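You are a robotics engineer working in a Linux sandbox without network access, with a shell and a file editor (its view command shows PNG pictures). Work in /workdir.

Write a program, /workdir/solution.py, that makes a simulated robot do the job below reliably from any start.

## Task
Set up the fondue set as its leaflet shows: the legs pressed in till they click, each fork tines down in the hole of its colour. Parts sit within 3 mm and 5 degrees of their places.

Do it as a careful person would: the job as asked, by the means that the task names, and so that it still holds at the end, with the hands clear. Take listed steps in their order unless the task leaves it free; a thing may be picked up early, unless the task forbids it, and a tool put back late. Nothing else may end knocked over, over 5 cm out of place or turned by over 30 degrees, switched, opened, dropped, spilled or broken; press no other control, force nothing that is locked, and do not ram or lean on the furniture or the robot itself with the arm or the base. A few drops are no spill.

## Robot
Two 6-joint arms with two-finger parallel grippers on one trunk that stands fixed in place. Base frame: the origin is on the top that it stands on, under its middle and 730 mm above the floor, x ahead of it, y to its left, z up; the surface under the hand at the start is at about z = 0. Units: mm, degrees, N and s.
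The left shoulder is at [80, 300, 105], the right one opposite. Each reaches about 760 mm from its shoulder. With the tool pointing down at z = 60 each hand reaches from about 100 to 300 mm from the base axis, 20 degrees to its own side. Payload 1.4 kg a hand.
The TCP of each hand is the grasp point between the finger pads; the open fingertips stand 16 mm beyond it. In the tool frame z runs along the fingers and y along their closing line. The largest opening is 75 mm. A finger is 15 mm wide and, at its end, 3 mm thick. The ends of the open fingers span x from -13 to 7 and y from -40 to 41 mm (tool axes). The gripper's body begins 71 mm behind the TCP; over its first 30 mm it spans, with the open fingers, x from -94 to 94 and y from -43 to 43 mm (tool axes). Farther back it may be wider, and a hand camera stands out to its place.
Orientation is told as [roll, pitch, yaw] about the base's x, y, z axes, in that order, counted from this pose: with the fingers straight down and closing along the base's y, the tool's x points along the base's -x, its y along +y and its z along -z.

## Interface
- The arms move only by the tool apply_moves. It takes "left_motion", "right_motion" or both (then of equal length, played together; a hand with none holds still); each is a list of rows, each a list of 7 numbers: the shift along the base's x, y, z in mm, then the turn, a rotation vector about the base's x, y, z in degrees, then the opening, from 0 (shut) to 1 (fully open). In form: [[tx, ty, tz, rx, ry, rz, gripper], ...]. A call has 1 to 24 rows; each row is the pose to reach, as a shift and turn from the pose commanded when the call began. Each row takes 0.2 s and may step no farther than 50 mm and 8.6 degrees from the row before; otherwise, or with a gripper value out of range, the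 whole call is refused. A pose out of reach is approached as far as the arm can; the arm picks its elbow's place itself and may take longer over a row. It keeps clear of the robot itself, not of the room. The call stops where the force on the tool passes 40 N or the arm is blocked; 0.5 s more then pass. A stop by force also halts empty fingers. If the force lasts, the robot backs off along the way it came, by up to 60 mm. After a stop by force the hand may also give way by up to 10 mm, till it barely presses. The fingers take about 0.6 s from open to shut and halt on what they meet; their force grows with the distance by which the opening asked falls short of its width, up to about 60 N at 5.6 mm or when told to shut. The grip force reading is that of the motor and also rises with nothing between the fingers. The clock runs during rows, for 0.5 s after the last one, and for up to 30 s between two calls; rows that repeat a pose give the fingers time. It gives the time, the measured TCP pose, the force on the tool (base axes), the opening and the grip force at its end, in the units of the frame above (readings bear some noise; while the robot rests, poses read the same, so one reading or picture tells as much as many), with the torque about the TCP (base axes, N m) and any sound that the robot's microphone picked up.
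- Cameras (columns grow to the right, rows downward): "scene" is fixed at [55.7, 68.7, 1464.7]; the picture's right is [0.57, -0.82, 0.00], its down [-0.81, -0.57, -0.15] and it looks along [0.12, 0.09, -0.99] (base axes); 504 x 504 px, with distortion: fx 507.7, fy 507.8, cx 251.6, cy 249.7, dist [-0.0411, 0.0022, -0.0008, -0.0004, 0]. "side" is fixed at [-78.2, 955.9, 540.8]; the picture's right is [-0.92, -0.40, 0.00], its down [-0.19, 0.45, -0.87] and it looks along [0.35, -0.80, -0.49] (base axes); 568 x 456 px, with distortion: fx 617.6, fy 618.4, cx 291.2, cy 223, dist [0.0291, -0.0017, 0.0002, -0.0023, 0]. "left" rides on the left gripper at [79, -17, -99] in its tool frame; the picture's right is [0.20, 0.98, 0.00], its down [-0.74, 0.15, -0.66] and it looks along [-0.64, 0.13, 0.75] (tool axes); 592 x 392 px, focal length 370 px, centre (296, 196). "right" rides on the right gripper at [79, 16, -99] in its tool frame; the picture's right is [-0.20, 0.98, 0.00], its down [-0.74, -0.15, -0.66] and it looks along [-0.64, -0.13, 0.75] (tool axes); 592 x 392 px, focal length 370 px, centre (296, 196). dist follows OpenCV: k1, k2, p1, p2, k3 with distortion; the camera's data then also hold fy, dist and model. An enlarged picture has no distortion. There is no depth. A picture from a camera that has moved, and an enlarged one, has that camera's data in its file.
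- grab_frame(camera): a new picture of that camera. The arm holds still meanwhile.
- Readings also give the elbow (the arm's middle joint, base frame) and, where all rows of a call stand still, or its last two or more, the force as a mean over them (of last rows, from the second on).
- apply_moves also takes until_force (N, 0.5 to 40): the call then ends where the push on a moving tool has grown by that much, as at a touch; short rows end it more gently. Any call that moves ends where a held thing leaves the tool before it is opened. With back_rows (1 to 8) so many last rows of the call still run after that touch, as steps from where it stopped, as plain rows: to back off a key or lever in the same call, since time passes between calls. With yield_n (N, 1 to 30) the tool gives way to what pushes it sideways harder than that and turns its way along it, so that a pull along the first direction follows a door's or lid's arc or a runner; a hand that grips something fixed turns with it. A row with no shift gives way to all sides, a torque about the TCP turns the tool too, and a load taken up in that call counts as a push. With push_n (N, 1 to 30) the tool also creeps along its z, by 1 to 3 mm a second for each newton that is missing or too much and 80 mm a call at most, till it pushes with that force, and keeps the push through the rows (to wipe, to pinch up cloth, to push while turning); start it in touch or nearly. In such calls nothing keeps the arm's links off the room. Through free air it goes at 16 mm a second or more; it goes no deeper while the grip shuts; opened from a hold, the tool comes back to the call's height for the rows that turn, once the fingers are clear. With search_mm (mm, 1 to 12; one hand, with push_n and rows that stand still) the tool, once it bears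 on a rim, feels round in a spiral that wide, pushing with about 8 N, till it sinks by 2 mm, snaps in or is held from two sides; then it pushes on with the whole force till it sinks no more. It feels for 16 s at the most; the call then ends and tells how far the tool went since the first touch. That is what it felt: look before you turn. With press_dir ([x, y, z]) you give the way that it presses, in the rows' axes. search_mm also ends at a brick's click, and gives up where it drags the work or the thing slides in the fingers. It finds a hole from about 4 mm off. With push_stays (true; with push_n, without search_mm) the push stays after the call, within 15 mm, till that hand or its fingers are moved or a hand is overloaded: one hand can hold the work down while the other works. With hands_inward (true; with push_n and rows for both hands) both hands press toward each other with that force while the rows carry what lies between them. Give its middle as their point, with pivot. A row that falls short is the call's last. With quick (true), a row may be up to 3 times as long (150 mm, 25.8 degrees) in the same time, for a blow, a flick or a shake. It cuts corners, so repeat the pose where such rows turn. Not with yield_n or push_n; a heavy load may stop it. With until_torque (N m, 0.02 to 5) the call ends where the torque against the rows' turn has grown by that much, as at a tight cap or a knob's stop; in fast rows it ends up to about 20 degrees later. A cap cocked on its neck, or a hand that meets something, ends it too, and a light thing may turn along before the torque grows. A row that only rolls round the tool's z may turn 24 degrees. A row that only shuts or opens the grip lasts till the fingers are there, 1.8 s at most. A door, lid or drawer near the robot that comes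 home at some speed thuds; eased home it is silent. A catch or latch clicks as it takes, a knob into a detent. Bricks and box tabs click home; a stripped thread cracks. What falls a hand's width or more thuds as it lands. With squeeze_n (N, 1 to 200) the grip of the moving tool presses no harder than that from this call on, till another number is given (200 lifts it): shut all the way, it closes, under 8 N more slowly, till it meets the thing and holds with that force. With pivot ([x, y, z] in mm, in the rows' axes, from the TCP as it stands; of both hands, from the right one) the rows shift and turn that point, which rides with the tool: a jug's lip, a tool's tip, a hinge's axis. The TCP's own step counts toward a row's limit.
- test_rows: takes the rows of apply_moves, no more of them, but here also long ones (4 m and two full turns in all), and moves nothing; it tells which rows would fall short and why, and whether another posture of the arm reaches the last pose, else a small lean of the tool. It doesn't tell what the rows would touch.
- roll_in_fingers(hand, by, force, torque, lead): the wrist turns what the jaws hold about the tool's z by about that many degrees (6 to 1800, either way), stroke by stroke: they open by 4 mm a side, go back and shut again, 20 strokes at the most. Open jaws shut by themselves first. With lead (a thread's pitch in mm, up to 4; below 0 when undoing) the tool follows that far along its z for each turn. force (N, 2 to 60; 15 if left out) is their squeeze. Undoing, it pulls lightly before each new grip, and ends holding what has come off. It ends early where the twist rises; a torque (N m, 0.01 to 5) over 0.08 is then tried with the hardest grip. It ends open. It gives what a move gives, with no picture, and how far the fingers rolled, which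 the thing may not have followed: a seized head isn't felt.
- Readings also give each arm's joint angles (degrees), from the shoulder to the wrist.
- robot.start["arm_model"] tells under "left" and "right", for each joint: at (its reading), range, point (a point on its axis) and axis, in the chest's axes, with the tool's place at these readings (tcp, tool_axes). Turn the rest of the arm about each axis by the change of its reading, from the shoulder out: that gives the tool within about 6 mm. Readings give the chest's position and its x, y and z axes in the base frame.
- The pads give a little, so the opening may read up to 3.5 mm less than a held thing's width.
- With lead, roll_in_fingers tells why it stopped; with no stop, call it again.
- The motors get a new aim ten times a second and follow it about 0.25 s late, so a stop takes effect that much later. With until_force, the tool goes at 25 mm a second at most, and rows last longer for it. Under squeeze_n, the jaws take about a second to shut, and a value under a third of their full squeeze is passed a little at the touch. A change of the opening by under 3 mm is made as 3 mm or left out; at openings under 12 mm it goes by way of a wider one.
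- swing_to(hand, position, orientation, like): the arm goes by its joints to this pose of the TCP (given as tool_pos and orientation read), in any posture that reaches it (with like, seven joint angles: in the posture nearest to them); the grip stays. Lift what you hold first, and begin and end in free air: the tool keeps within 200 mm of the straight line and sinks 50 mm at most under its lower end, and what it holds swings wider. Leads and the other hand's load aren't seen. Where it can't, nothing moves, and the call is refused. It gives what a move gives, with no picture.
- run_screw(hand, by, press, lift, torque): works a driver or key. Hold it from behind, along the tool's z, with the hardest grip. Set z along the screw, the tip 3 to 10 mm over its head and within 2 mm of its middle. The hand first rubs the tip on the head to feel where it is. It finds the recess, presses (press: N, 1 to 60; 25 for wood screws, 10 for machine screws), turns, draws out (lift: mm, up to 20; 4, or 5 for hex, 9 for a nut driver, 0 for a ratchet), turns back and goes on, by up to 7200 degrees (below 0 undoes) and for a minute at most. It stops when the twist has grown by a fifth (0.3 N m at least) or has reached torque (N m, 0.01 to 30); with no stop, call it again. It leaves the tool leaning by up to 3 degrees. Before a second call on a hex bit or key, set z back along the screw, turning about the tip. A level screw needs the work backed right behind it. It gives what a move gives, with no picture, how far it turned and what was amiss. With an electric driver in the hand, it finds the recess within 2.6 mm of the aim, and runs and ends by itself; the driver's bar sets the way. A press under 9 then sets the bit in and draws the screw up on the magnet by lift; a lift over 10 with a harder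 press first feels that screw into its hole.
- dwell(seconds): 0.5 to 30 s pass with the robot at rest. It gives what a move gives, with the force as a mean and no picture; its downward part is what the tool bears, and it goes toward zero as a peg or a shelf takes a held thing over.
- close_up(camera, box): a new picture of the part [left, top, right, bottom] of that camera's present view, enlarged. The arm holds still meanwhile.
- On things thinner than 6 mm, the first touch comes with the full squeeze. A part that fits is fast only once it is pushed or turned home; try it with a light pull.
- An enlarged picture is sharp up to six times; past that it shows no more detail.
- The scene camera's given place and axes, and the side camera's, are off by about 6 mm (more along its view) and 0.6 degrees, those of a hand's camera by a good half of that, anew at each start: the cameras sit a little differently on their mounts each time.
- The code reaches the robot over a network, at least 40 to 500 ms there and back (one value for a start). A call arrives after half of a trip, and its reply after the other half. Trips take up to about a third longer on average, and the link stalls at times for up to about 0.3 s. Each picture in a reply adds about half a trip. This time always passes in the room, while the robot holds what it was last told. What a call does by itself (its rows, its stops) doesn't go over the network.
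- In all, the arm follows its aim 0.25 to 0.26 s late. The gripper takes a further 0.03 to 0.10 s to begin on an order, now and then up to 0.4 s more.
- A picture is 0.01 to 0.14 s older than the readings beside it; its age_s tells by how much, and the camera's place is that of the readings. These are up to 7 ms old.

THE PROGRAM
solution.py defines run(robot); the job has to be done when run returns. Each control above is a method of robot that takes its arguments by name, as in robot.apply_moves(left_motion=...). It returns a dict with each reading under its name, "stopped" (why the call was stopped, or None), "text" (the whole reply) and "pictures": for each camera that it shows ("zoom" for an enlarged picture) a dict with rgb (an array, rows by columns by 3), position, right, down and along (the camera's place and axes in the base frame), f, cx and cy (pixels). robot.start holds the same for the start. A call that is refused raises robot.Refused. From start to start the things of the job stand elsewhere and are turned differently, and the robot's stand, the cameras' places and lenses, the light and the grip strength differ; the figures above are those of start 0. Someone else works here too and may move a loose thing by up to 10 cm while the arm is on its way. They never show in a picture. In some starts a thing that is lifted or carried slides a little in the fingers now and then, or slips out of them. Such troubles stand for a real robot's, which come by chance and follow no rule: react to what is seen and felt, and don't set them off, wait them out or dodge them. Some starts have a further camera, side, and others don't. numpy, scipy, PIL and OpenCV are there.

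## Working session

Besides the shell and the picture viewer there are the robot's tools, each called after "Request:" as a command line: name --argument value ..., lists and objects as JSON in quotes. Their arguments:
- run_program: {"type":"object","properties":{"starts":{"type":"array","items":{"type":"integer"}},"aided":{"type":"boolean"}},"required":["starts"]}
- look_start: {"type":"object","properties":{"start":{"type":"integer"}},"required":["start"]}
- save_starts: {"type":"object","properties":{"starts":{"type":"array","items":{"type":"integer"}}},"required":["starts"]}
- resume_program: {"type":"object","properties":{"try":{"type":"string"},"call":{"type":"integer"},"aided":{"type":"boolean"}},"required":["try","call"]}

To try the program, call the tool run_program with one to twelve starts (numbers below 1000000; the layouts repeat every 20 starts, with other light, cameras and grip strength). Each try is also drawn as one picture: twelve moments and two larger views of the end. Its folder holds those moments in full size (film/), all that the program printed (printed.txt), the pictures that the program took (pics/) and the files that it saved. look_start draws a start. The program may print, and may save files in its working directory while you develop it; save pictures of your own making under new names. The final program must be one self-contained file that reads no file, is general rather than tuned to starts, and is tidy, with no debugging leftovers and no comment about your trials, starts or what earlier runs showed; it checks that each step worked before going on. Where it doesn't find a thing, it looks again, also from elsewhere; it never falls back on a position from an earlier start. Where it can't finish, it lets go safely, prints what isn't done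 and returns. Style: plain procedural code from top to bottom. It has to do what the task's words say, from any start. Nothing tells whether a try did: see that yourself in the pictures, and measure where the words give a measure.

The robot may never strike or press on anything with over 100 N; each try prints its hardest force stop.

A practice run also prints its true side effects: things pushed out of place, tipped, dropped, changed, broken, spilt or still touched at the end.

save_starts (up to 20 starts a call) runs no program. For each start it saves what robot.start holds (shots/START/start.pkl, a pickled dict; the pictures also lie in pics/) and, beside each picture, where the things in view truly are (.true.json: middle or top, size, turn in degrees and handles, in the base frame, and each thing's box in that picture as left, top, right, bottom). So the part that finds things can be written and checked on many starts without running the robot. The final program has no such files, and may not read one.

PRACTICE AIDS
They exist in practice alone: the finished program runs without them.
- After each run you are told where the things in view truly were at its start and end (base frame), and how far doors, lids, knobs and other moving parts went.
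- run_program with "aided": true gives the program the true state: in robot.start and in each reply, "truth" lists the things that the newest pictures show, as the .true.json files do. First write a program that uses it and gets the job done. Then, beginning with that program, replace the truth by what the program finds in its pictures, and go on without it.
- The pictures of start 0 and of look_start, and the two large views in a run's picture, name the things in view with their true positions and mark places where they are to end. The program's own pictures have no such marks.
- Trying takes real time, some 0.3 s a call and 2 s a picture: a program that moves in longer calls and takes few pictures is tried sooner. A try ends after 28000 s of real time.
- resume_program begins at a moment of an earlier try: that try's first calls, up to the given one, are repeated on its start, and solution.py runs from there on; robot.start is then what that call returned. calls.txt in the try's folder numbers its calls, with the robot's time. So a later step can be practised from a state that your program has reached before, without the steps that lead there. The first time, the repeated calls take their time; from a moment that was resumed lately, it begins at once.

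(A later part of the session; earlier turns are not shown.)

```bash
cd /workdir && cat src/d_plan.py src/e_look.py
```

```text
# ------------------------------------------------------------------ keeping clear

# A finger's cross-sections: tool z, least and greatest tool x, thickness.
FINGER = np.array([[-70, -94, 8, 27], [-55, -94, 8, 27], [-30, -35, 8, 17], [0, -13, 7, 6.5], [16, -4, 7, 3]])


def hand_hulls(width):
    """The fingers and the gripper's plate as convex sets of points in the tool's frame, a little enlarged."""
    finger = np.vstack([grid([low - 1, high + 1], [width / 2 - 0.7, width / 2 + thick + 1], [z + 0.7])
                        for z, low, high, thick in FINGER[1:]])
    return [finger, finger * [1, -1, 1], grid([-94, 22], [-70, 70], [-70, -80])]


def hand_balls(arm, opening):
    """The hand as balls in the tool's frame: x, y, z, radius."""
    balls = []
    for z in (16, 8, 0, -10, -20, -30, -42, -55, -70):
        low, high, thick = (np.interp(z, FINGER[:, 0], FINGER[:, k]) for k in (1, 2, 3))
        sides = np.outer([-1, 1], [opening / 2, opening / 2 + thick]).ravel()
        balls.append(grid(np.linspace(low, high, int((high - low) / 18) + 2), sides, [z], [0]))
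    lens = arm['camera'][:3, 3]
    return np.vstack([*balls, grid([-84, -50, -20, 10], [-33, 0, 33], [-80], [11]), grid([-44], [0], [-105, -135], [35]),
                      np.linspace([*lens + [7, 0, -8], 18], [0, 0, -135, 10], 5)])


def put_at(pose, solids):
    return [(pose @ own, *rest) for own, *rest in solids]


def surface_points(solids, spacing=30):
    points = []
    for pose, size, radius, _, low, high in solids:
        outline = grid(*np.outer(size + radius, [-1, 1]), [0]) if size.any() else circle(radius, 0, int(6 * radius / spacing) + 3)
        points += [carry(pose, outline + UP * z) for z in np.linspace(low, high, int((high - low) / 30) + 2)]
    return np.vstack(points)


def gaps_to(solids, points, far=110.0):
    """The distance of each point from the nearest solid, up to `far`."""
    flat = points.reshape(-1, 3).astype(np.float32)
    least = np.full(len(flat), far, np.float32)
    for pose, size, radius, hollow, low, high in solids:
        x, y, z = np.float32(pose[:3, :3].T) @ (flat - np.float32(pose[:3, 3])).T
        x, y, up = np.abs(x) - size[0], np.abs(y) - size[1], np.maximum(z - high, low - z)
        near = np.flatnonzero((np.maximum(x, y) < least + radius) & (up < least))
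        x, y, up = x[near], y[near], up[near]
        out = np.hypot(np.maximum(x, 0), np.maximum(y, 0)) + np.minimum(np.maximum(x, y), 0)
        side = np.maximum(out - radius, hollow - out)
        least[near] = np.minimum(least[near], np.where(np.minimum(side, up) > 0, np.hypot(side, up), np.maximum(side, up)))
    return least.reshape(points.shape[:-1])


def rod(a, b, radius):
    return swung(frame(a), 2, b - a), np.zeros(2), radius, -1e4, -radius / 2, length(b - a) + radius / 2


def arm_solids(arm):
    """The whole arm where it stands now."""
    tool, joints = tool_now(arm), carry(mount(arm, arm['fit']), link_points(arm, angles_now(arm)))
    hand = [solid(-170, -70, 40, at=(-44, 0)), solid(-90, -30, half=(57, width_now(arm) / 2 + 28), at=(-37, 0)),
            solid(-30, 16, half=(22, width_now(arm) / 2 + 15), at=(-13, 0)),
            solid(-140, -88, half=(55, 18), at=(50, arm['camera'][1, 3]))]
    return [rod(a, b, 42) for a, b in zip(joints, joints[1:])] + put_at(tool, hand)


def grown(solids, margin):
    return [(pose, size, radius + margin, hollow, low - margin, high + margin) for pose, size, radius, hollow, low, high in solids]


def load_solids(arm, without=None):
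    return [] if arm['holds'] in (None, without) else put_at(tool_now(arm) @ arm['held'], PARTS[arm['holds']]['solids'])


def set_solids(job, without=None):
    """The base and the parts, as far as it is known where they are."""
    solids = put_at(job['base'], BASE['solids']) + job['stands']
    for name, pose in job['things'].items():
        solids += [] if name == without else put_at(pose, PARTS[name]['solids'])
    return solids


def obstacles(job, arm, without=None):
    """Everything that this arm has to keep clear of."""
    solids = [TABLE, solid(0, 75, 48), solid(0, 900, 28)]
    for other in job['arms']:
        solids += put_at(mount(other, other['fit']) @ frame(other['foot']), [solid(0, 135, 42), solid(0, 6, half=(36, 100))])
        solids += [] if other is arm else grown(arm_solids(other), 22) + load_solids(other, without)
    return solids + put_at(job['board'], SURROUNDINGS) + set_solids(job, without)


def arm_gaps(arm, q, solids, balls):
    """For motor angles q: the gaps between the solids or the upper arm and each of the hand's balls, then the links'."""
    joints = carry(mount(arm, arm['fit']), link_points(arm, q))
    hand = carry(true_tool(arm, q), balls[:, :3])
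    links = np.einsum('pj,njk->npk', [[0, 1, 0, 0], [0, .7, .3, 0], [0, .35, .65, 0], [0, 0, 1, 0], [0, 0, 0, 1]], joints)
    upper, rest = joints[:, 1:2] - joints[:, :1], hand - joints[:, :1]
    share = np.clip((rest * upper).sum(-1) / (upper ** 2).sum(-1), 0, 1)
    own = length(rest - share[..., None] * upper) - 38
    return np.c_[np.minimum(gaps_to(solids, hand), own) - balls[:, 3], gaps_to(solids, links) - 42]


def merit(arm, tools, solids, opening, headroom):
    """How well the hand can stand at each pose and up to `headroom` above it: about 1 is good, under 0 impossible."""
    shape, tools = tools.shape[:-2], tools.reshape(-1, 4, 4)
    q = np.stack([motor_angles(arm, raised(tools, height)) for height in (0, headroom / 3, headroom)])
    value = np.minimum((joint_room(arm, q).min(0) - 1) / 5, 1)
    balls, able = hand_balls(arm, opening), np.flatnonzero(value > 0)
    wanted = np.r_[np.minimum(1.5 + length(balls[:, :3] - FINGERTIP - balls[:, :3] * [0, 1, 0]) / 10, 10), [15] * 5]
    for level in q:
        if len(able):
            room = (arm_gaps(arm, level[able], solids, balls) / wanted).min(1)
            value[able] = np.minimum(value[able], (room - 0.25) / 0.75)
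            able = able[value[able] > 0]
    awkward = (np.abs(q[0, :, 5]) / 400 + np.abs(q[0, :, 4] - 90) / 400)
    return np.where(value > 0, value * (1 - awkward), -1).reshape(shape)


def detours(arm, start, goal):
    """Pairs of postures by which the arm might go from start to goal: ever higher arcs, then ever wider ones at random."""
    for up, inward, early in [(0, 0, 0.3), *grid([40, 80, 130, 200], [0, 70, -50], [0.15, 0])]:
        tools = forward(arm, np.array([start + (goal - start) * early, goal - (goal - start) * early]))
        corners = backward(arm, frame(UP * up - inward * unit((tools[:, :3, 3] - arm['foot']) * [1, 1, 0])) @ tools)
        if corners[:, 2].min() >= arm['limits'][2, 0]:
            yield corners
    random = np.random.default_rng(0)
    for spread in np.linspace(8, 40, 150):
        yield start + (goal - start) * np.sort(random.uniform(size=(2, 6)), 0) + random.normal(0, spread, 6) * [1, 1, 1, 1, 0.5, 0]


def route(job, arm, goal):
    """Motor angles, closely spaced, along the clearest of some ways from the present command to `goal`."""
    start, solids = backward(arm, arm['command']), obstacles(job, arm)
    balls = hand_balls(arm, max(arm['opening'], width_now(arm) * bool(arm['holds'])))
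    balls = balls[(balls[:, 3] > 0) | (np.arange(len(balls)) % 3 == 0) | (balls[:, 2] > 10)]
    if arm['holds']:
        load = carry(arm['held'], surface_points(PARTS[arm['holds']]['solids']))
        balls = np.vstack([balls, np.c_[load, np.zeros(len(load))]])
    ends = arm_gaps(arm, np.array([start, goal]), solids, balls).min(1)
    best = None
    for tried, corners in enumerate(detours(arm, start, goal)):
        corners = np.vstack([start, np.clip(corners, arm['limits'][:, 0] + 1, arm['limits'][:, 1] - 1), goal])
        dense = np.vstack([np.linspace(a, b, count, endpoint=False)
                           for a, b, count in zip(corners, corners[1:], (9, 24, 9))] + [goal])
        way = np.r_[0, np.cumsum(length(np.diff(forward(arm, dense)[:, :3, 3], axis=0)))]
        gaps = arm_gaps(arm, dense, solids, balls).min(1)
        wanted = np.minimum(np.minimum(ends[0] + way / 3, ends[1] + (way[-1] - way) / 3), 28)
        short = max((wanted - gaps).max(), 0)
        cost = way[-1] + 25 * short + 1e4 * (gaps < np.minimum(wanted - 2, 6)).any()
        if best is None or cost < best[0]:
            best = cost, dense
        if best[0] < 1e4 and (short < 3 and cost == best[0] or tried >= 24):
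            break
    note('route', best and best[0], 'ends', ends, 'tried', tried)  # dbg
    if best is None or best[0] > 1e4:
        raise Failed('there is no free way for the arm')
    return best[1]


def travel(job, arm, tool, speed=35.0):
    goal = motor_angles(arm, tool)
    if joint_room(arm, goal) < 0:
        raise Failed('a pose is out of reach')
    play(arm, [*paced(arm, route(job, arm, goal), speed), goal, goal])  # the last rows let it come to rest for a picture
    rebase(arm)


def reaches(job, arm, tool):
    """Travel to a pose that the job can do without. Returns whether the arm got there."""
    try:
        travel(job, arm, tool)
        return True
    except Failed:
        rise(arm)
        return False


def folded(arm, swing):
    """Motor angles of the arm drawn in, and swung by so many degrees to its own side."""
    return np.array([swing * np.sign(arm['foot'][1]) * arm['sign'], -15, 97, 84, 90, 0])


def park(job, arm, swing):
    if np.abs(angles_now(arm) - folded(arm, swing)).max() > 3:
        play(arm, paced(arm, route(job, arm, folded(arm, swing)), 45))


def grasp_tools(name, pose):
    """The tool poses for a part at `pose`, by spin and grasp."""
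    return pose @ PARTS[name]['spins'][:, None] @ np.array([tool for tool, _ in PARTS[name]['grasps']])


def taking_merits(job, name, pose):
    """How well each spin and grasp serves for taking the part at `pose`."""
    arm, part = job['arms'][0], PARTS[name]
    solids = obstacles(job, arm, name) + put_at(pose, part['solids'])
    return merit(arm, grasp_tools(name, pose), solids, part['opening'], part['rise'])


def placing_merits(job, name, place, tools):
    """How well each tool pose serves for leaving the part at `place`. A leg is pressed in from above only."""
    arm, part = job['arms'][0], PARTS[name]
    value = merit(arm, tools, obstacles(job, arm, name), part['width'] + 8, part['entry'] + 20)
    pressed = part['kind'] == 'leg' and near_goal(job, name, place)
    return np.where(pressed & (angle(tools[..., :3, 2], -UP) > 40), -1, value)


# ------------------------------------------------------------------ looking with the hands

def viewpoints(job, arm, target, distances, room):
    """Reachable tool poses, `room` clear of everything, that point the camera at `target`; with motor angles and eyes."""
    yaw, pitch, roll, distance = grid(range(-165, 181, 15), (-10, 0, 8, 16, 26, 38, 52, 66), (-25, 0, 25), distances).T
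    turns = about('z', heading(target - arm['foot'])) @ about('y', -pitch) @ about('x', roll) @ tilt(yaw)
    cameras = turns @ hand_camera(arm)
    eyes = target - cameras[:, :3, :3] @ unit(np.array([0, -0.22, 1])) * distance[:, None]
    tools = frame(eyes - cameras[:, :3, 3]) @ turns
    q = motor_angles(arm, tools)
    able = np.flatnonzero((joint_room(arm, q) > 4) & (eyes[:, 2] > target[2] + 0.3 * distance))
    gaps = arm_gaps(arm, q[able], obstacles(job, arm), hand_balls(arm, arm['opening'])).min(1)
    able = able[gaps > np.clip(np.sort(gaps)[-20:].min(initial=room), room / 2, room)]
    if not len(able):
        raise Failed('there is no place to look from')
    return tools[able], q[able], eyes[able]


def two_viewpoints(job, arm, target, distances, name, *wanted, face=UP):
    """Two tool poses, on well different sides of a part, from which the camera sees most of each `wanted` set of points."""
    tools, q, eyes = viewpoints(job, arm, target, distances, 24)
    own = make_view(arm['robot'].start['pictures'][arm['hand']], hand_camera(arm), hand_hulls(arm['opening']))
    solids = behind(job, {'hand': arm['hand']}, name)['solids']
    shares = [(in_sight(solids, eyes[:, None], points) * pick_pixels(own['clear'], project(own, points, inverse(tools)))).mean(1)
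              for points in wanted]
    seen = np.mean(shares, 0) - 3 * np.maximum(0.4 - np.min(shares, 0), 0)
    rays, way = eyes - target, np.abs(q - angles_now(arm)).max(1)
    cost = length(rays) / 100 + np.abs(angle(rays, face) - 40) / 25 + np.abs(q[:, 4] - 90) / 60 + np.abs(q[:, 5]) / 150 - 8 * seen
    sides = unit(rays[:, :2])
    pairs = (cost + way / 150)[:, None] + cost + 8 * (sides @ sides.T) ** 2 + np.abs(q[:, None] - q).max(-1) / 150
    note('viewpoints', arm['hand'], len(q), pairs.min(), seen[list(np.unravel_index(pairs.argmin(), pairs.shape))])  # dbg
    return tools[list(np.unravel_index(pairs.argmin(), pairs.shape))]


def outline_points(thing, pose, count):
    """Some points spread over a thing's outline."""
    edges = thing['shape'](np.array([-200.0, 0, 400]))
    return carry(pose, edges[np.linspace(0, len(edges) - 1, count).astype(int), :3])


def behind(job, view, without=None):
    """The view with what may hide the part `without`, or else the base."""
    solids = set_solids(job, without)[0 if without else len(BASE['solids']):]
    for arm in job['arms']:
        solids += load_solids(arm, without)
        solids += [] if arm['hand'] == view['hand'] else arm_solids(arm)
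    return dict(view, solids=solids)


def base_in(job, view, doubt):
    """The base's pose as it appears in a view whose direction may be off by `doubt` degrees."""
    view, step = behind(job, view), 0.6 if doubt > 3 else 0.3
    turns = np.arange(-doubt, doubt + 0.01, step)
    turns = frame(turn=grid(turns, turns, np.arange(-(doubt // 2), doubt // 2 + 1) * 1.5))
    poses = view['pose'] @ turns @ inverse(view['pose']) @ job['base']
    pose = poses[best_match(view, visible_edges(view, BASE, job['base'])[::2], poses, step * 4).argmax()]
    for reach in (min(doubt, 5), 1.5):
        pose, quality, information = fit_outline([view], BASE, pose, [doubt] * 3 + [doubt / 2.5] * 3, reach)
    return pose, quality, information


def calibrate(job, arm, count):
    """Look at the base from several sides and fit the arm's model to what the camera sees."""
    floor = np.diag([0.4, 0.4, 0.3, 0.1, 0.1, 0.1]) ** 2
    target, sights, tried = carry(job['base'], [[0, -40, 45]])[0], [], []

    def misses(fit, usual=1e6):
        """What the model leaves unexplained; a sight that misses by far more than `usual` counts less."""
        rows = np.array([weight @ six_of(inverse(job['base']) @ true_tool(arm, q, fit) @ hand_camera(arm, fit) @ seen)
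                         for q, seen, weight in sights])
        return np.r_[(rows * (1 + (length(rows)[:, None] / usual) ** 2) ** -0.42).ravel(), fit / FIT_SPREAD]

    while len(sights) < count and len(tried) < count + 6:
        tools, q, eyes = viewpoints(job, arm, target, (200, 250, 310), 55 if len(sights) < 2 else 28)
        value = -np.abs(angle(eyes - target, UP) - 25) * 1.2 - np.abs(length(eyes - target) - 230) / 4
        value -= 3 * np.maximum(np.abs(q[:, 4] - 90) - 45, 0)
        if tried:
            value += length((q[:, None] - tried) * [2, 1, 1, 1, 1.2, 0.5]).min(1) - np.abs(q - tried[-1]).max(1) / 8
        else:
            value -= np.abs(q[:, 5]) + np.abs(q[:, 4] - 90)
        tried.append(q[value.argmax()])
        if not reaches(job, arm, tools[value.argmax()]):
            continue
        view = hand_view(arm)
        pose, quality, information = base_in(job, view, 12 if len(sights) < 2 else 8 if len(sights) < 4 else 3)
        note('calibrate', arm['hand'], view['angles'].round(), quality, six_of(inverse(job['base']) @ pose))  # dbg
        if quality > 0.7:
            weight = np.linalg.cholesky(np.linalg.inv(np.linalg.inv(information + np.eye(6) * 0.01) + floor)).T
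            sights.append((view['angles'], inverse(view['pose']) @ pose, weight))
            result = least_squares(misses, arm['fit'])
            if result.cost < 200:
                arm['fit'] = result.x
            else:  # the sights contradict each other
                del sights[-1 if len(sights) > 2 else 0:]
    if len(sights) > 4:
        arm['fit'] = least_squares(partial(misses, usual=5), arm['fit']).x
    if len(sights) < count / 2:
        raise Failed(f"the {arm['hand']} hand's camera can't make out the base")
    note('fit', arm['fit'], length(misses(arm['fit'])[:-18].reshape(-1, 6)))  # dbg
    mark('arm', {k: v for k, v in arm.items() if k not in ('robot', 'reply')})  # dbg


def anchored(job, view, doubt):
    """The view with its camera's pose corrected by the base, or None if it doesn't show the base where that is held to be."""
    if doubt > 1:
        pose, quality, _ = base_in(job, view, doubt)
    else:
        pose, quality, _ = fit_outline([behind(job, view)], BASE, job['base'], [1.2, 1.2, 0.7, 0.2, 0.2, 0.2], 3)
    note('base', quality, six_of(inverse(job['base']) @ pose))  # dbg
    return dict(view, pose=job['base'] @ inverse(pose) @ view['pose']) if quality > 0.6 else None


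def middle_of(name, pose):
    return carry(pose, [[0, 0, PARTS[name]['middle']]])[0]


def goal_of(job, name):
    return job['base'] @ PARTS[name]['goal']


def part_in(job, views, name, guess, spread, axes=None, share=1.0):
    """A part's pose in some views, or None if they don't show it within `spread` of `guess`."""
    views, part = [behind(job, view, name) for view in views], PARTS[name]
    axes = frame(middle_of(name, guess)) if axes is None else axes
    pose, match = search_pose(views, part, guess, spread, axes)
    pose, quality, _ = fit_outline(views, part, guess, np.array(spread) / 2, 1.5, axes, pose)
    if name == 'pot' and len(views) > 1:  # only its small handles tell how it is turned
        upright = frame(middle_of(name, pose))
        start, match = search_pose(views, part, pose, [2, 2, 2, 1, 1, 12], upright)
        pose, quality, _ = fit_outline(views, part, pose, [1, 1, 1, 0.5, 0.5, 6], 1.5, upright, start)
    note('part', name, len(views), match, quality, six_of(inverse(axes) @ pose @ inverse(guess) @ axes), pose[:3, 3])  # dbg
    return pose if match > part['match'] * share else None


def evidence(job, views, name, pose):
    """How strongly the views speak for a pose: its match, weighed by how much of the outline they show."""
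    outlines = [visible_edges(behind(job, view, name), PARTS[name], pose) for view in views]
    counts = [int(pick_pixels(view['clear'], project(view, edges[:, :3], pose)).sum()) for view, edges in zip(views, outlines)]
    matches = [best_match(view, edges, pose[None], 0.7)[0] for view, edges in zip(views, outlines)]
    note('evidence', name, np.array(matches), counts)  # dbg
    return np.dot(matches, counts) / (sum(counts) + 1) ** 0.5


def near_goal(job, name, pose):
    return length((pose - goal_of(job, name))[:3, 3]) < 20


def could_lie(job, name, pose):
    """Whether a loose part could lie like this: on something, and not sunk into anything."""
    under = [TABLE, *put_at(job['board'], SURROUNDINGS[:1]), *set_solids(dict(job, stands=[]), name)]
    gaps = gaps_to(under, carry(pose, surface_points(PARTS[name]['solids'])))
    return -8 < gaps.min() < 9 + PARTS[name].get('stand', 0) and gaps_to(under[2:], middle_of(name, pose)[None])[0] > 1


def views_of_loose(job, name, pose):
    """Two views of a part that lies about, from the working hand."""
    arm, views = job['arms'][0], []
    distances = (230, 270, 320) if PARTS[name]['kind'] in ('pot', 'ring', 'fork') else (170, 210, 270)
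    park(job, job['arms'][1], 0)
    points, face = outline_points(PARTS[name], pose, 15), pose[:3, 2] if PARTS[name].get('flat') else UP
    for tool in two_viewpoints(job, arm, middle_of(name, pose), distances, name, points, face=face):
        travel(job, arm, tool)
        views.append(hand_view(arm))
    return views


def set_viewpoints(job, arm, name, pose):
    """Two tool poses that show a part at or over its place together with the base, and the points to enlarge."""
    target, marks, shown = pose[:3, 3] + UP * 15, outline_points(BASE, job['base'], 13), None
    if PARTS[name]['kind'] == 'fork':
        marks = carry(job['base'], grid(np.linspace(-68, 68, 6), [HOLE_ROW - 13, HOLE_ROW + 13], [BLOCK_TOP]))
        target[2], shown = BLOCK_TOP + 35, [*marks, *(circle(20, BLOCK_TOP + 135, 4) + target * [1, 1, 0])]
    return two_viewpoints(job, arm, target, (180, 220, 270, 330, 400), name, outline_points(PARTS[name], pose, 13), marks), shown


def views_in_set(job, arm, name, pose):
    """Two views of a part at or over its place, corrected by the base where they show it."""
    (tools, shown), views = set_viewpoints(job, arm, name, pose), []
    for tool in tools:
        travel(job, arm, tool)
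        views.append(hand_view(arm, shown))
    park(job, job['arms'][1], 0)
    return [view for view in (anchored(job, view, 2) for view in views) if view] or [dict(view, adrift=True) for view in views]


def inspect(job, name):
    """Look at a part from two sides and note its pose, or forget it if it isn't there. Returns whether it is."""
    (arm, helper), kind, guess = job['arms'], PARTS[name]['kind'], job['things'][name]
    if not near_goal(job, name, guess):
        views = views_of_loose(job, name, guess)
    elif kind == 'fork':
        views = views_in_set(job, helper, name, guess)
    else:
        park(job, helper, 0)
        views = views_in_set(job, arm, name, guess)
    lean = {'cup': 18, 'tin': 18, 'lid': 18, 'fork': 8}.get(kind, 6)
    turn = {'lid': 23, 'pot': 8}.get(kind, 8 * (abs(guess[2, 2]) < 0.7))
    starts = [guess]
    if 'flip' in PARTS[name] and guess[2, 2] < 0.7:
        starts.append(guess @ frame(UP * PARTS[name]['flip']) @ about('x', 180))
    rounds = [(starts, [12, 12, 10, lean, lean, turn], 1), (starts, [22, 22, 18, 22, 22, turn * 2], 1.1)]
    if name in job['upset'] and kind in ('cup', 'tin', 'lid'):  # it may lie cocked on an edge
        middle = frame(middle_of(name, guess))
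        rounds.append((middle @ frame(turn=circle(35, 0, 6)) @ inverse(middle) @ guess, [18, 18, 14, 15, 15, turn], 1.1))
    del job['things'][name]
    for starts, spread, share in rounds:
        poses = [part_in(job, views, name, start, spread, share=share) for start in starts]
        poses = [pose for pose in poses if pose is not None and (near_goal(job, name, pose) or could_lie(job, name, pose))
                 and not all(edge_on(view, PARTS[name], pose) for view in views)]
        if poses:
            job['things'][name] = max(poses, key=partial(evidence, job, views, name))
            break
    pose = job['things'].get(name)  # dbg
    mark('inspect', (name, [(v['id'], v['pose'], v['tool']) for v in views], guess, pose))  # dbg
    return name in job['things']


def check_grip(job, arm, fresh=False):
    """Look where a freshly taken part sits in the fingers, or whether it has slid since. Returns the view."""
    name, view = arm['holds'], hand_view(arm)
    part, tool, views = PARTS[name], view['tool'], [behind(job, view, name)]
    guess = tool @ arm['held']
    near, _, _ = fit_outline(views, part, guess, [2.5, 0.4, 2.5, 0.7, 1, 0.7], 2.5, tool)
    start, match = search_pose(views, part, guess, [9, 0.7, 12, 2, 14, 2], tool)
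    far, _, _ = fit_outline(views, part, guess, [5, 0.5, 6, 1.2, 7, 1.2], 1.5, tool, start)
    gain = outline_length(views[0], part, far) / outline_length(views[0], part, near)
    moved = length((near - guess)[:3, 3])
    note('held', name, 'near', six_of(inverse(tool) @ near @ inverse(arm['held'])), 'gain', gain, match, six_of(inverse(tool) @ far @ inverse(arm['held'])))  # dbg
    if gain > 1.12 and length((far - near)[:3, 3]) > 1.5:
        arm.update(held=inverse(tool) @ far, seen=inverse(tool) @ far, slid=True)
    elif fresh or moved > 2 and outline_length(views[0], part, near) > 1.12 * outline_length(views[0], part, guess):
        arm.update(held=inverse(tool) @ near, seen=inverse(tool) @ near, slid=not fresh)
    return view


def watch_grip(job):
    """Look with the other hand, from two sides, how the held part stands to the base. Returns whether that worked."""
    arm, helper = job['arms']
    name, believed = arm['holds'], tool_now(arm) @ arm['held']
    try:
        views = views_in_set(job, helper, name, believed)
    except Failed:
        park(job, helper, 0)
        return False
    spread = [8, 3, 2 if PARTS[name]['kind'] == 'leg' else 8, 2, 9, 2]
    pose = None if 'adrift' in views[0] else part_in(job, views, name, believed, spread, tool_now(arm), 0.75)
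    if pose is not None:
        arm['held'] = inverse(tool_now(arm)) @ pose
    return pose is not None
```

```bash
cd /workdir && cat src/g_steps.py src/h_job.py src/z_dev.py
```

```text
# ------------------------------------------------------------------ taking and placing

def levelled(job, name, pose):
    """The pose without a tilt that is too small to be told from none, and not sunk into the board."""
    axis, middle = np.abs(pose[2, :3]).argmax(), frame(UP * PARTS[name]['middle'])
    upright = UP * np.sign(pose[2, axis])
    if angle(pose[:3, axis], upright) < 7.5:
        pose = swung(pose @ middle, axis, upright) @ inverse(middle)
    under = [TABLE, *put_at(job['board'], SURROUNDINGS[:1])]
    return raised(pose, max(-gaps_to(under, carry(pose, surface_points(PARTS[name]['solids']))).min(), 0))


def leaving_merits(job, name, places):
    """For each of the part's grasps, how well it serves at the best of some places."""
    return np.max([placing_merits(job, name, place, grasp_tools(name, place)).max(0) for place in places], 0)


def choose_grasp(job, name, places):
    """The grasp that serves best both where the part is and at one of `places`, as a tool pose in the part's frame."""
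    taking, leaving = taking_merits(job, name, job['things'][name]), leaving_merits(job, name, places)
    least = np.minimum(taking, leaving)
    value = np.where(least > 0, least + 0.3 * (taking + leaving) - [cost for _, cost in PARTS[name]['grasps']], -9)
    best = np.unravel_index(value.argmax(), value.shape)
    note('grasp', name, [int(b) for b in best], taking[best], leaving[best[1]])  # dbg
    return grasp_tools(name, np.eye(4))[best] if value[best] > -9 else None


def choose_place(job, name, places):
    """Which of `places`, and how turned, the hand reaches best with the part as it holds it."""
    places = (np.array(places)[:, None] @ PARTS[name]['spins']).reshape(-1, 4, 4)
    value = placing_merits(job, name, places[0], raised(places, 2.5) @ inverse(job['arms'][0]['held']))
    note('place', name, len(places), value.max(), six_of(places[value.argmax()]))  # dbg
    return places[value.argmax()] if value.max() > 0 else None


def stopovers(job, name, places):
    """Poses on free spots of the board from which one grasp brings the part to one of `places`."""
    part, spots, found = PARTS[name], table_spots(job, 20), []
    spots, leaving = spots[spots[:, 2] == BOARD_TOP], leaving_merits(job, name, places)
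    for lean, height in part['rests']:
        for turn in raised(leaning(part, lean, range(0, 360, 20) if lean == 90 else [0]), height):
            points = carry(frame(spots) @ turn, surface_points(part['solids']))
            inside = -gaps_to(put_at(job['board'], SURROUNDINGS[:1]), points * [1, 1, 0] - UP * 20).max(1)
            room = np.minimum(gaps_to(set_solids(job, name) + job['shunned'], points, 45.0).min(1), inside * 2)
            for best in np.argsort(np.abs(length(spots - job['arms'][0]['foot']) - 280) / 8 - room)[:8:3]:
                pose = frame(spots[best]) @ turn
                if room[best] > 15 and np.minimum(taking_merits(job, name, pose), leaving).max() > 0.4:
                    found.append(pose)
    return found


def shortest_way(job, name, choose, least_stops=0):
    """What `choose` picks for the part's place or else for a stopover on the way there, and the number of stopovers."""
    places = [raised(goal_of(job, name), PARTS[name].get('let_go', 0))]
    if name == 'lid':  # it has to go over the cup and the tin, which have some play
        places[0][:2, 3] += 0.6 * (job['things']['tin'] - goal_of(job, 'tin'))[:2, 3]
    for stops in range(3):
        chosen = choose(job, name, places) if places and stops >= least_stops else None
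        if chosen is not None:
            return chosen, stops
        places = places and stopovers(job, name, places)
    raise Failed(f'there is no way to bring the {name} to its place')


def close_in(job, name, grasp):
    """Bring the open fingers round a part, checking on the way that it is still there."""
    arm, part = job['arms'][0], PARTS[name]
    arm['opening'], first = part['opening'], job['things'][name]
    heights, spread = [part['rise'] + 15, part['rise'] - 15, 0], [6, 6, 4, 0.4, 0.4, 0.5]
    if name == 'ring':  # it is low and lies far out, where the arm gives most
        heights, spread = [*heights[:2], 14, 0], [13, 13, 10, 2.5, 2.5, 0.5]
    travel(job, arm, above(arm, first @ grasp, heights[0]))
    for high, low in zip(heights, heights[1:]):
        pose = part_in(job, [hand_view(arm)], name, job['things'][name], spread)
        if pose is None:
            raise Failed(f'the {name} is no longer where it was')
        job['things'][name] = pose
        rebase(arm)
        if not low and length((tool_now(arm) - pose @ grasp)[:2, 3]) > 3:
            glide(arm, raised(pose @ grasp, high), 8)
            rebase(arm)
        glide(arm, raised(pose @ grasp, low), 8)
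    if name == 'ring' and length((tool_now(arm) - pose @ grasp)[:3, 3]) < 6:
        rebase(arm)
        glide(arm, raised(pose @ grasp, np.clip((first - pose)[2, 3] + 2, -3, 0)), 8)
    if length((tool_now(arm) - pose @ grasp)[:3, 3]) > (7.5 if part['kind'] in ('fork', 'ring') else 4.5):
        raise Failed(f"the fingers don't get round the {name}")
    if held_up(arm) > 3 and part['kind'] == 'fork':
        glide(arm, raised(tool_now(arm), 1), 8)


def take(job, name, grasp):
    arm, part = job['arms'][0], PARTS[name]
    close_in(job, name, grasp)
    job['upset'].add(name)
    if abs(set_opening(arm, 0) + 1.5 - part['width']) > 3.5:
        raise Failed(f"the fingers didn't shut on the {name}")
    held = inverse(tool_now(arm)) @ job['things'].pop(name)
    held = frame([0, -(held @ grasp)[1, 3], 0]) @ held
    arm.update(holds=name, slid=False, held=held, seen=held)
    points = surface_points(load_solids(arm))
    beneath = tops(set_solids(job), grid(*np.linspace(points.min(0), points.max(0), 20).T[:2], [0])).max()
    glide(arm, above(arm, tool_aim(arm), max(part['rise'], beneath + 20 - points[:, 2].min())), 10)
    rebase(arm)
    arm['lifted'] = tool_now(arm)
    check_grip(job, arm, fresh=True)


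def turned_like(name, goal, pose):
    """The place `goal`, turned about its own axis as near to `pose` as the part's symmetry allows."""
    turn = heading((inverse(goal) @ pose)[:2, 0])
    return goal @ about('z', turn if PARTS[name]['spins'] is ROUND else 180 * round(turn / 180))


def bring(arm, place, height):
    """Move the held part straight to that height over a place. Returns how it then stands to the place."""
    glide(arm, raised(place, height) @ inverse(arm['held']), 5)
    note('bring', height, six_of(inverse(place) @ tool_now(arm) @ arm['held']))  # dbg
    return six_of(frame(-place[:3, 3]) @ tool_now(arm) @ arm['held'] @ inverse(place) @ frame(place[:3, 3]))


def lower(arm, place, height, most):
    """Lower the held part toward that height over a place; it has to get down to `most`."""
    if bring(arm, place, height)[2] > most:
        raise Failed(f"the {arm['holds']} doesn't go down")


def settle(arm, place, height):
    """Bring the held part to that height over a place, making up for what the arm falls short."""
    for _ in range(5):
        rebase(arm)
        off = bring(arm, place, height)
        if length(off[:2]) < 0.7 and length(off[3:]) < 1 or off[2] > height + 5:
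            break


def aim(job, place):
    """Bring the held part right over its place in the set. Returns that place as this arm has to go for it."""
    arm = job['arms'][0]
    name, entry = arm['holds'], PARTS[arm['holds']]['entry']
    bring(arm, place, entry + 8)
    view = hand_view(arm) if PARTS[name]['kind'] == 'leg' else check_grip(job, arm)
    corrected = name != 'pot' and angle(view['tool'][:3, 2], -UP) < 48 and anchored(job, view, 1)
    watched = (arm['slid'] or not corrected) and watch_grip(job)
    if corrected and not watched:
        place = view['pose'] @ inverse(corrected['pose']) @ place
    place = turned_like(name, place, tool_now(arm) @ arm['held'])
    settle(arm, place, entry + 3)
    return place


def press(job, name, tool):
    """Push a leg down, harder step by step, till it clicks."""
    arm = job['arms'][0]
    for depth in range(6, 31, 4):
        glide(arm, raised(tool, -depth), 5)
        if arm['clicked'] or held_up(arm) > 11:
            break
    if not arm['clicked']:
        raise Failed(f"the {name} doesn't click")
    job['clicked'].add(name)


def draw_back(arm, opening):
    """Stop pressing, open the fingers and draw them off the part."""
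    if held_up(arm) > 4:
        glide(arm, raised(tool_now(arm), -1.5), 6)
    arm['holds'] = None
    set_opening(arm, opening)
    tool = tool_aim(arm)
    glide(arm, frame(-tool[:3, 2] * 42) @ tool if angle(tool[:3, 2], -UP) > 48 else above(arm, tool, 42), 10)
    rebase(arm)


def let_go(job):
    arm = job['arms'][0]
    name = arm['holds']
    job['things'][name] = tool_now(arm) @ arm['held']
    side(job, job['things'][name][:3, 3] + [0, 0, PARTS[name]['entry']])  # dbg
    draw_back(arm, PARTS[name]['width'] + (22 if name == 'pot' else 10))


def stand_fork(job, place):
    """Set down a fork that hangs in its hole. Let go upright it would topple, so it is left leaning toward the hand,
    with its tines at the hole's far side, and then nudged up a little farther each time till it is seen to stay."""
    arm, helper = job['arms']
    name, tool = arm['holds'], place @ inverse(arm['held'])
    way = np.sign(tool[:3, 2] @ place[:3, 0])
    fingertip = carry(inverse(arm['seen']), [[FINGER[-1, 1], 0, 16], [FINGER[-1, 2], 0, 16]])
    fingertip = fingertip[np.argmax(way * fingertip[:, 0])]
    aslant = place @ frame([way * HOLE_PLAY, 0, 0], [0, -way * 3, 0])
    lower(arm, place, 32, 38)
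    lower(arm, place, 12, 18)
    settle(arm, aslant, 6)
    lower(arm, aslant, -1.5, 3.5)
    let_go(job)
    set_opening(arm, 0)
    back = frame(place[:3, :3] @ ([-way * 32, 0, 166] - fingertip)) @ tool
    glide(arm, back, 8)
    tools, shown = set_viewpoints(job, helper, name, aslant)
    sights = unit((tools @ hand_camera(helper) - place)[:, :3, 3])
    travel(job, helper, tools[np.abs(sights @ place[:3, 0]).argmin()])
    for push in np.arange(23, 35, 0.6):
        glide(arm, frame(place[:3, 0] * way * push) @ back, 5)
        note('pushed', push, (tool_now(arm) - back)[:3, 3] @ place[:3, :3] * [way, 1, 1])  # dbg
        glide(arm, back, 8)
        view = hand_view(helper, shown)
        pose = part_in(job, [anchored(job, view, 2) or view], name, aslant, [3, 2, 3, 1.5, 6, 3], aslant)
        note('stays?', pose is not None and 90 - angle(pose[:3, 2], way * place[:3, 0]), sights @ place[:3, 0])  # dbg
        if pose is None or angle(pose[:3, 2], way * place[:3, 0]) < 93.5:
            break
    job['things'][name] = place


def leave(job, place, in_set):
    """Put the held part down: in its place in the set, or on a free spot."""
    arm = job['arms'][0]
    name, part = arm['holds'], PARTS[arm['holds']]
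    travel(job, arm, above(arm, place @ inverse(arm['held']), part['entry'] + 22))
    if part['kind'] != 'leg':
        check_grip(job, arm)
    if in_set:
        place = aim(job, place)
        side(job, place[:3, 3] + [0, 0, part['entry']])  # dbg
        rebase(arm)
        arm.update(slid=True, clicked=False)
        lower(arm, place, part['entry'] - 7, part['entry'] - 4.3)
    else:
        job['shunned'].append(solid(0, 99, 20, at=middle_of(name, place)[:2]))  # a spot is tried only once
    if in_set and part['kind'] == 'fork':
        stand_fork(job, place)
        return
    if in_set and part['kind'] == 'leg':
        press(job, name, place @ inverse(arm['held']))
    else:
        lower(arm, place, -4 if name == 'pot' else -2, 3.5)
    if in_set and 'let_go' in part:
        settle(arm, place, -1)
    let_go(job)


def press_leg(job, name):
    """Press a leg that stands loose in its socket home, with the fingertips on its shoulder."""
    arm, pose = job['arms'][0], job['things'][name]
    grasp = np.array([tool for tool, _ in grasps([0, 0, 84], (0, 8, -8, 15), range(0, 360, 20))])
    grasp = grasp[merit(arm, pose @ grasp, obstacles(job, arm, name), 16, 40).argmax()]
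    close_in(job, name, grasp)
    set_opening(arm, 6)
    arm['clicked'] = False
    press(job, name, raised(tool_aim(arm), -4))
    draw_back(arm, 20)


# ------------------------------------------------------------------ the job

def misfit(job, name):
    """How far the part was last seen from its place, in mm and in degrees."""
    pose, entry = job['things'][name], [[0, 0, PARTS[name].get('judged', PARTS[name]['entry'])]]
    goal = turned_like(name, goal_of(job, name), pose)
    turn = length(six_of(inverse(goal) @ pose)[3:]) if name == 'pot' else angle(pose[:3, 2], goal[:3, 2])
    note('in place?', name, carry(pose, entry)[0] - carry(goal, entry)[0], six_of(inverse(goal) @ pose)[3:])  # dbg
    return length(carry(pose, entry) - carry(goal, entry))[0], turn


def back_off(job, again=False):
    """After a step has failed: rise clear of what the hand may touch, keeping hold of a part that is still in it.
    If it has failed in the same way `again`, an empty hand is drawn in as well."""
    arm = job['arms'][0]
    park(job, job['arms'][1], 0)
    if not arm['holds'] and arm['opening'] < 12:
        set_opening(arm, min(width_now(arm) + 14, 75))
    rise(arm)
    if arm['holds'] and PARTS[arm['holds']]['kind'] == 'leg':
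        travel(job, arm, arm['lifted'])  # a dark leg can't be made out against the dark base
        check_grip(job, arm)
    if again and not arm['holds']:
        park(job, arm, 0)


def set_in(job, name):
    """Bring one part to its place, and look that it is there."""
    arm, kind, failed, troubles, misses, looks = job['arms'][0], PARTS[name]['kind'], False, [], 0, 0
    for _ in range(16):
        try:
            if failed:
                failed = False
                back_off(job, again=troubles[-2:-1] == troubles[-1:])
            if name in job['clicked']:
                job['things'][name] = goal_of(job, name)
                return
            if not arm['holds']:
                if not locate(job, name):
                    break
                off, turn = misfit(job, name)
                most_off, most_turn = PARTS[name].get('within', (3, 5))
                looks += off < 8
                if kind == 'leg' and off < 8 and turn < 15:
                    press_leg(job, name)
                    continue
                if off < most_off and turn < most_turn or looks > 3 and off < most_off + 1.5 and turn < 4.6:
                    return
                if kind == 'fork' and looks > 5 and off < 8:
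                    print(f'The {name} is in its hole, but leans by {turn:.0f} degrees.')
                    return
                job['things'][name] = levelled(job, name, job['things'][name])
                take(job, name, shortest_way(job, name, choose_grasp)[0])
                misses = 0
            misses += 1
            place, stops = shortest_way(job, name, choose_place, least_stops=int(misses % 4 == 0))
            leave(job, place, in_set=stops == 0)
        except Failed as why:
            print(f'{name}: {why}')
            note('FAILED', name, why)  # dbg
            failed, troubles = True, [*troubles, str(why)]
            if troubles[-3:] == [str(why)] * 3 and name in job['things'] and not near_goal(job, name, job['things'][name]):
                dismiss(job, name, job['things'][name])
                troubles = []
            if arm['lost']:
                job['last'][name], arm['lost'] = tool_now(arm)[:3, 3], False
                if length((tool_now(arm) @ arm['held'] - goal_of(job, name))[:2, 3]) < 45:
                    job['things'][name] = goal_of(job, name)  # it may have dropped right into its place
    raise Failed(f"the {name} couldn't be set in its place")


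def clear_hands(job):
    """Put down what the hand still holds, and draw both arms in."""
    arm = job['arms'][0]
    if arm['holds']:
        back_off(job)
        leave(job, shortest_way(job, arm['holds'], choose_place, least_stops=1)[0], in_set=False)
    for arm in job['arms'][::-1]:
        park(job, arm, 0)


def run(robot):
    job, left = None, list(PARTS)
    try:
        job = survey(robot, [describe_arm(robot, hand) for hand in ('left', 'right')])
        DEV['job'] = job  # dbg
        for name in PARTS:
            set_in(job, name)
            left.remove(name)
            print('ok', name, DEV['n'], job['arms'][0]['reply']['clock'], end='; ')  # dbg
    except Failed as why:
        print(f'Stopped: {why}. Not done: {", ".join(left)}.')
    try:
        if job:
            clear_hands(job)
    except Failed as why:
        print(f"The hands couldn't be drawn clear: {why}.")
    if not left:
        print('The fondue set is set up.')


# ---- development harness
import pickle as _pickle, traceback as _tb
np.set_printoptions(precision=2, suppress=True, linewidth=200)
DEV = {'log': [], 'notes': [], 'marks': [], 'n': 0}
def note(*a):
    s = ' '.join(('%.2f' % x) if isinstance(x, (float, np.floating)) else str(x) for x in a)
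    DEV['notes'].append('[%d] %s' % (DEV['n'], s))
    if DEV.get('echo'): print(DEV['notes'][-1])
def extra(reply):
    return ' | '.join(l for l in reply['text'].split('\n') if not l.startswith(('left_', 'right_', 'chest', 'clock', 'left joints', 'right joints', 'truth')))[:400]
def mark(name, data):
    DEV['marks'].append((DEV['n'], name, data))
class Spy:
    def __init__(s, robot):
        s.robot, s.start, s.Refused = robot, robot.start, robot.Refused
        s.keep('start', {}, robot.start)
    def keep(s, name, kw, r):
        r = dict(r)
        r['pictures'] = {c: {k: (cv2.imencode('.png', v[:, :, ::-1])[1] if k == 'rgb' else v) for k, v in p.items()} for c, p in r.get('pictures', {}).items()}
        r['kw'] = kw
        DEV['log'].append((name, r))
    def __getattr__(s, name):
        def call(**kw):
            r = getattr(s.robot, name)(**kw)
            DEV['n'] += 1
            s.keep(name, kw, r)
            if 'truth' in r: DEV['truth'] = r['truth']
            return r
        return call
_run = run
def run(robot):
    try:
        _run(Spy(robot))
    except Exception:
        t = _tb.format_exc(); print(t[-900:]); note(t)
    if not DEV.get('replay'):
        _pickle.dump(DEV['log'], open('log.pkl', 'wb'))
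        _pickle.dump(DEV['marks'], open('marks.pkl', 'wb'))
        open('notes.txt', 'w').write('\n'.join(DEV['notes']) + '\n')
def side(job, place, size=45):
    robot = job['robot']
    if 'side' in robot.start['pictures']:
        take_picture(robot, 'side', zoom_box(robot, 'side', read_camera(robot.start['pictures']['side']), grid([-size, size], [-size, size], [-size, size]) + place))
```

```bash
cd /workdir && cat src/f_find.py
```

```text
# ------------------------------------------------------------------ searching the table

def scene_views(robot, arms):
    """Enlarged pictures from the scene camera that together cover the table."""
    camera, views = read_camera(robot.start['pictures']['scene']), []
    hidden = [np.vstack(surface_points([part]) + circle(22, 0, 6)[:, None]) for arm in arms for part in arm_solids(arm)]
    for target in grid((170, 470), (-600, -300, 0, 300, 600), [20]):
        picture = take_picture(robot, 'scene', zoom_box(robot, 'scene', camera, target + grid([-190, 190], [-190, 190], [0])))
        views.append(dict(make_view(picture, read_camera(picture), hidden), target=target, reach=150))
        views[-1]['id'] = DEV['n']  # dbg
    return views


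def tops(solids, points):
    """The height of the highest of some solids at each point, or the table's."""
    heights = np.zeros(len(points))
    for part in solids:
        levels = surface_points([part])[:, 2]
        inside = gaps_to([part], points * [1, 1, 0] + UP * levels.mean(), 1.0) < 0
        heights = np.maximum(heights, inside * levels.max().round(3))
    return heights


def table_spots(job, step):
    """Spots where a loose part may lie: on the table, the board or the base's plate."""
    spots, surroundings = grid(np.arange(20, 620, step), np.arange(-750, 750, step), [0]), put_at(job['board'], SURROUNDINGS)
    spots[:, 2] = tops([surroundings[0], *put_at(job['base'], BASE['solids'][:1])], spots)
    return spots[(gaps_to(surroundings[1:], spots + UP * 30) > 0) & (length(spots - job['arms'][0]['foot']) < 630)]


def leaning(thing, lean, yaws):
    """Poses of a thing that leans by so many degrees, with its middle at the origin."""
    return about('z', np.array(yaws)) @ about('y', -lean) @ frame(-UP * thing['middle'])


def resting(thing, spots, lean, height):
    """A way in which a thing may lie: its poses about its middle, and the places for that middle."""
    return leaning(thing, lean, range(0, 360, 8) if lean == 90 else thing.get('yaws', [0])), spots + UP * height


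def propped(job, name):
    """The ways in which a part that has fallen may lie on other things or lean against them: at each spot, as low as it can."""
    part, corner = PARTS[name], job['base'][:3, 3] - [300, 400, 0]
    solids = put_at(job['board'], SURROUNDINGS[:1]) + set_solids(job, name)
    ground = tops(solids, grid(range(500), range(700), [0]) + corner).reshape(500, 700).T
    spots, points = grid(range(60, 430, 4), range(60, 640, 4), [0]), surface_points(part['solids'], 12)
    turns = frame(turn=np.vstack([circle(lean, 0, lean // 3 + 1) for lean in range(0, 50, 12)]))
    shapes = carry(turns @ frame(-UP * part['middle']), points)
    heights = np.array([(pick_pixels(ground, spots[:, None] + shape) - shape[:, 2]).max(1) for shape in shapes])
    low = (heights < heights.min(0) + 3) & (heights.min(0) > BOARD_TOP + part['middle'] + 1)
    return [(turn @ leaning(part, 0, part.get('yaws', [0])), (spots + corner + np.outer(height, UP))[lowest])
            for turn, height, lowest in zip(turns, heights, low)]


def likely_spots(view, spots, thing):
    """The spots at which the view could show the thing's middle, in groups that are seen from about the same side."""
    spots = spots[np.abs(spots - view['target'])[:, :2].max(1) <= view['reach']]
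    pixels = project(view, spots)
    likely = pick_pixels(view['clear'], pixels) > 0
    if 'hue' in thing:
        hues = np.clip(128 + 100 * np.log(view['rgb'] + 25) @ thing['hue'], 0, 255).astype(np.uint8)
        likely &= pick_pixels(cv2.subtract(hues, cv2.medianBlur(hues, 51)), pixels) > 20
    groups = np.rint((spots[likely] - view['target']) / view['pose'][2, 3] * 3)[:, :2] @ [1, 100]
    return [spots[likely][groups == group] for group in np.unique(groups)]


def sightings(views, thing, ways, slack=(0, 0, 0)):
    """The best few places at which the views show something like a thing that lies in one of these ways, give or take
    some `slack` in height and lean: the match and pose of each."""
    found, middles, best, step = [], [], [], thing.get('step', 4)
    for view, (turns, spots) in product(views, ways):
        for near, turn in product(likely_spots(view, spots, thing), turns):
            if edge_on(view, thing, frame(near.mean(0)) @ turn):
                continue
            poses, edges = frame(near) @ turn, visible_edges(view, thing, frame(near.mean(0)) @ turn)
            poses = poses[np.argsort(-best_match(view, edges[::len(edges) // 14 + 1], poses, step))[:100]]
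            found += zip(best_match(view, edges, poses, step), poses, [view] * len(poses))
    for _, pose, view in sorted(found, key=lambda entry: -entry[0]):
        middle = carry(pose, [UP * thing['middle']])[0]
        if all(length(middle - other) > 15 for other in middles):
            middles.append(middle)
            best.append(search_pose([view], thing, pose, [8, 8, *slack, 8], frame(middle))[::-1])
        if len(best) == 12:
            break
    return best


def leads_to(job, views, name):
    """Where the views show something like a missing part, each with a value: its match, less for what is unlikely."""
    part, upset, known = PARTS[name], name in job['upset'], set_solids(dict(job, stands=[]))[1:]
    spots, found = table_spots(job, part.get('step', 4)), []
    spots = spots if upset else spots[spots[:, 2] <= BOARD_TOP]
    for lean, height in part['rests'] if upset else [np.add(part['rests'][0], (0, part.get('stand', 0)))]:
        free = spots[gaps_to(known + job['mistakes'].get(name, []), spots + UP * height) > 11]
        found += [(match - abs(lean - part['rests'][0][0]) / 1000, pose)
                  for match, pose in sightings(views, part, [resting(part, free, lean, height)])
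                  if in_sight(known, views[0]['pose'][:3, 3], middle_of(name, pose)[None], 3)[0]]
    if upset and name in ('cup', 'tin', 'lid', 'ring'):
        found += [(match - 0.03, pose) for match, pose in sightings(views, part, propped(job, name), (4, 8, 8))]
    likely = [solid(0, 99, at=job['last'][name][:2])] if name in job['last'] else put_at(job['board'], SURROUNDINGS[:1])
    return [(match - np.clip(gaps_to(likely, middle_of(name, pose)[None] * [1, 1, 0], 300.0)[0] - 110, 0, 150) / 1000, pose)
            for match, pose in found]


def has_room(job, name, pose):
    """Whether a part at this pose is clear of those that are known, and of what it has been mistaken for."""
    known, mistakes, middle = set_solids(dict(job, stands=[]))[1:], job['mistakes'].get(name, []), middle_of(name, pose)[None]
    return (gaps_to(known, middle)[0] > (0 if name in job['upset'] else 11) and gaps_to(mistakes, middle)[0] > 11
            and gaps_to(known + mistakes, carry(pose, surface_points(PARTS[name]['solids']))).min() > -8)


def note_parts(job, views, leads, least):
    """Add what the views show to the `leads` for each missing part, and take up the likeliest that matches well enough."""
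    for name, part in PARTS.items():
        if name in job['things']:
            continue
        leads[name] = [lead for lead in leads[name] + leads_to(job, views, name) if has_room(job, name, lead[1])]
        value, pose = max(leads[name], key=lambda lead: lead[0], default=(0, None))
        note('leads', name, least, ' '.join('%.2f%s%d' % (m, middle_of(name, p).round(), angle(p[:3, 2], UP)) for m, p in sorted(leads[name], key=lambda l: -l[0])[:3]))  # dbg
        if value > least * (0.9 if 'hue' in part else 1):
            job['things'][name] = pose


def search_by_hand(job, views, leads, names):
    """Look over the table with the hand's camera till these parts are found; first where the `views` are blind."""
    arm, spots = job['arms'][0], table_spots(job, 20) + UP * 20
    azimuth, reach, pitch, yaw = grid(range(-75, 76, 15), (200, 270, 340), (5, 15, 25), (-105, -70, 0, 70, 105)).T
    tools = (frame(arm['foot']) @ about('z', azimuth) @ frame(np.outer(reach, [1, 0, 0]) + UP * 190)
             @ about('y', -pitch) @ tilt(yaw))
    tools = tools[joint_room(arm, motor_angles(arm, tools)) > 3]
    tools = tools[arm_gaps(arm, motor_angles(arm, tools), obstacles(job, arm), hand_balls(arm, arm['opening'])).min(1) > 35]
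    local = carry(inverse(tools @ hand_camera(arm)), spots)
    sees = (np.abs(local[..., :2] / local[..., 2:] - [0, -0.22]) < [0.65, 0.22]).all(-1) & (length(local) < 430) & (local[..., 2] > 0)
    hidden = np.all([pick_pixels(view['clear'], project(view, spots + circle(25, 0, 4)[:, None])) == 0 for view in views], 0)
    unseen = (0.05 + hidden.mean(0)) * np.exp(-gaps_to(put_at(job['board'], SURROUNDINGS[:1]), spots, 300.0) / 120)
    for name in set(names) & set(job['last']):
        unseen = unseen / 5 + (0.25 + hidden.mean(0)) * np.exp(-(length(spots - job['last'][name]) / 130) ** 2)
    for least in np.linspace(0.56, 0.36, 12):
        if all(name in job['things'] for name in names):
            break
        best = (sees @ unseen).argmax()
        if reaches(job, arm, tools[best]):
            note_parts(job, [dict(hand_view(arm), target=spots[sees[best]].mean(0), reach=260)], leads, least)
            unseen[sees[best]] /= 4
        sees[best] = False


def search(job, name, moved):
    """Look for a part that isn't where it was held to be, with the arms out of the way and high over the board.

    If it is thought to have `moved`, what has changed since the survey and lies near its last place comes first."""
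    wary = dict(job, stands=job['stands'] + put_at(job['board'], [solid(0, 72, half=BOARD_HALF + 60, at=BOARD_MIDDLE)]))
    rise(job['arms'][0])
    for arm in job['arms']:
        park(wary, arm, 100)
    views, leads = scene_views(job['robot'], job['arms']), {name: [] for name in PARTS}
    if moved:
        views = [dict(view, earlier=earlier) for view, earlier in zip(views, job['views'])]
    else:
        job = dict(job, last={})
    note_parts(job, views, leads, 0.5)
    for arm in job['arms']:
        park(wary, arm, 0)
    search_by_hand(job, views, leads, [name])


def dismiss(job, name, pose):
    """Note that what was taken for a part is something else."""
    job['things'].pop(name, None)
    job['mistakes'].setdefault(name, []).append(solid(0, 200, 12, at=middle_of(name, pose)[:2]))


def locate(job, name):
    """Find out exactly where a part is. Returns whether it was found."""
    for searches in range(10):
        if searches == 5:
            job['mistakes'].pop(name, None)
        if searches > 2:
            job['upset'].add(name)
        if searches:
            search(job, name, moved=searches % 3 != 2)
        if name not in job['things']:
            continue
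        guess = job['things'][name]
        try:
            if inspect(job, name):
                return True
        except Failed:
            if near_goal(job, name, guess):
                raise
            del job['things'][name]
        if searches:
            dismiss(job, name, guess)
        else:
            job['last'][name] = middle_of(name, guess)
    return False


def survey(robot, arms):
    """Find the base and the parts, and calibrate both arms. The arm nearer to the base works, the other one watches."""
    for swing in (100, 50, 0):
        for arm in arms:
            way = [np.linspace(a, b, 25) for a, b in ((angles_now(arm), folded(arm, 0)), (folded(arm, 0), folded(arm, swing)))]
            play(arm, paced(arm, np.vstack(way), 45))
        views = scene_views(robot, arms)
        spots = grid(np.arange(200, 620, 4), np.arange(-600, 600, 4), [0])
        match, base = max(sightings(views, BASE, [resting(BASE, spots, 0, 0)]), key=lambda lead: lead[0])
        note('base at', match, six_of(base))  # dbg
        if match > 0.6:
            break
    else:
        raise Failed("the base can't be found")
    arms.sort(key=lambda arm: length(arm['foot'] - base[:3, 3]))
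    job = dict(robot=robot, arms=arms, base=base, board=base, views=views, things={}, stands=[],
               last={}, upset=set(), mistakes={}, clicked=set())
    leads = {name: [] for name in PARTS}
    note_parts(job, views, leads, 0.58)
    for arm, count in zip(arms[::-1], (3, 8)):
        park(job, arms[1], 0)
        park(job, arm, 0)
        calibrate(job, arm, count)
    search_by_hand(job, views, leads, PARTS)
    job['stands'] = [solid(0, 32, 28, at=pose[:2, 3]) for name, pose in job['things'].items() if PARTS[name]['kind'] == 'leg']
    job['shunned'] = [part for name, pose in job['things'].items() if PARTS[name]['kind'] == 'fork'
                      for part in put_at(pose, [solid(0, 178, 25)])]
    return job
```

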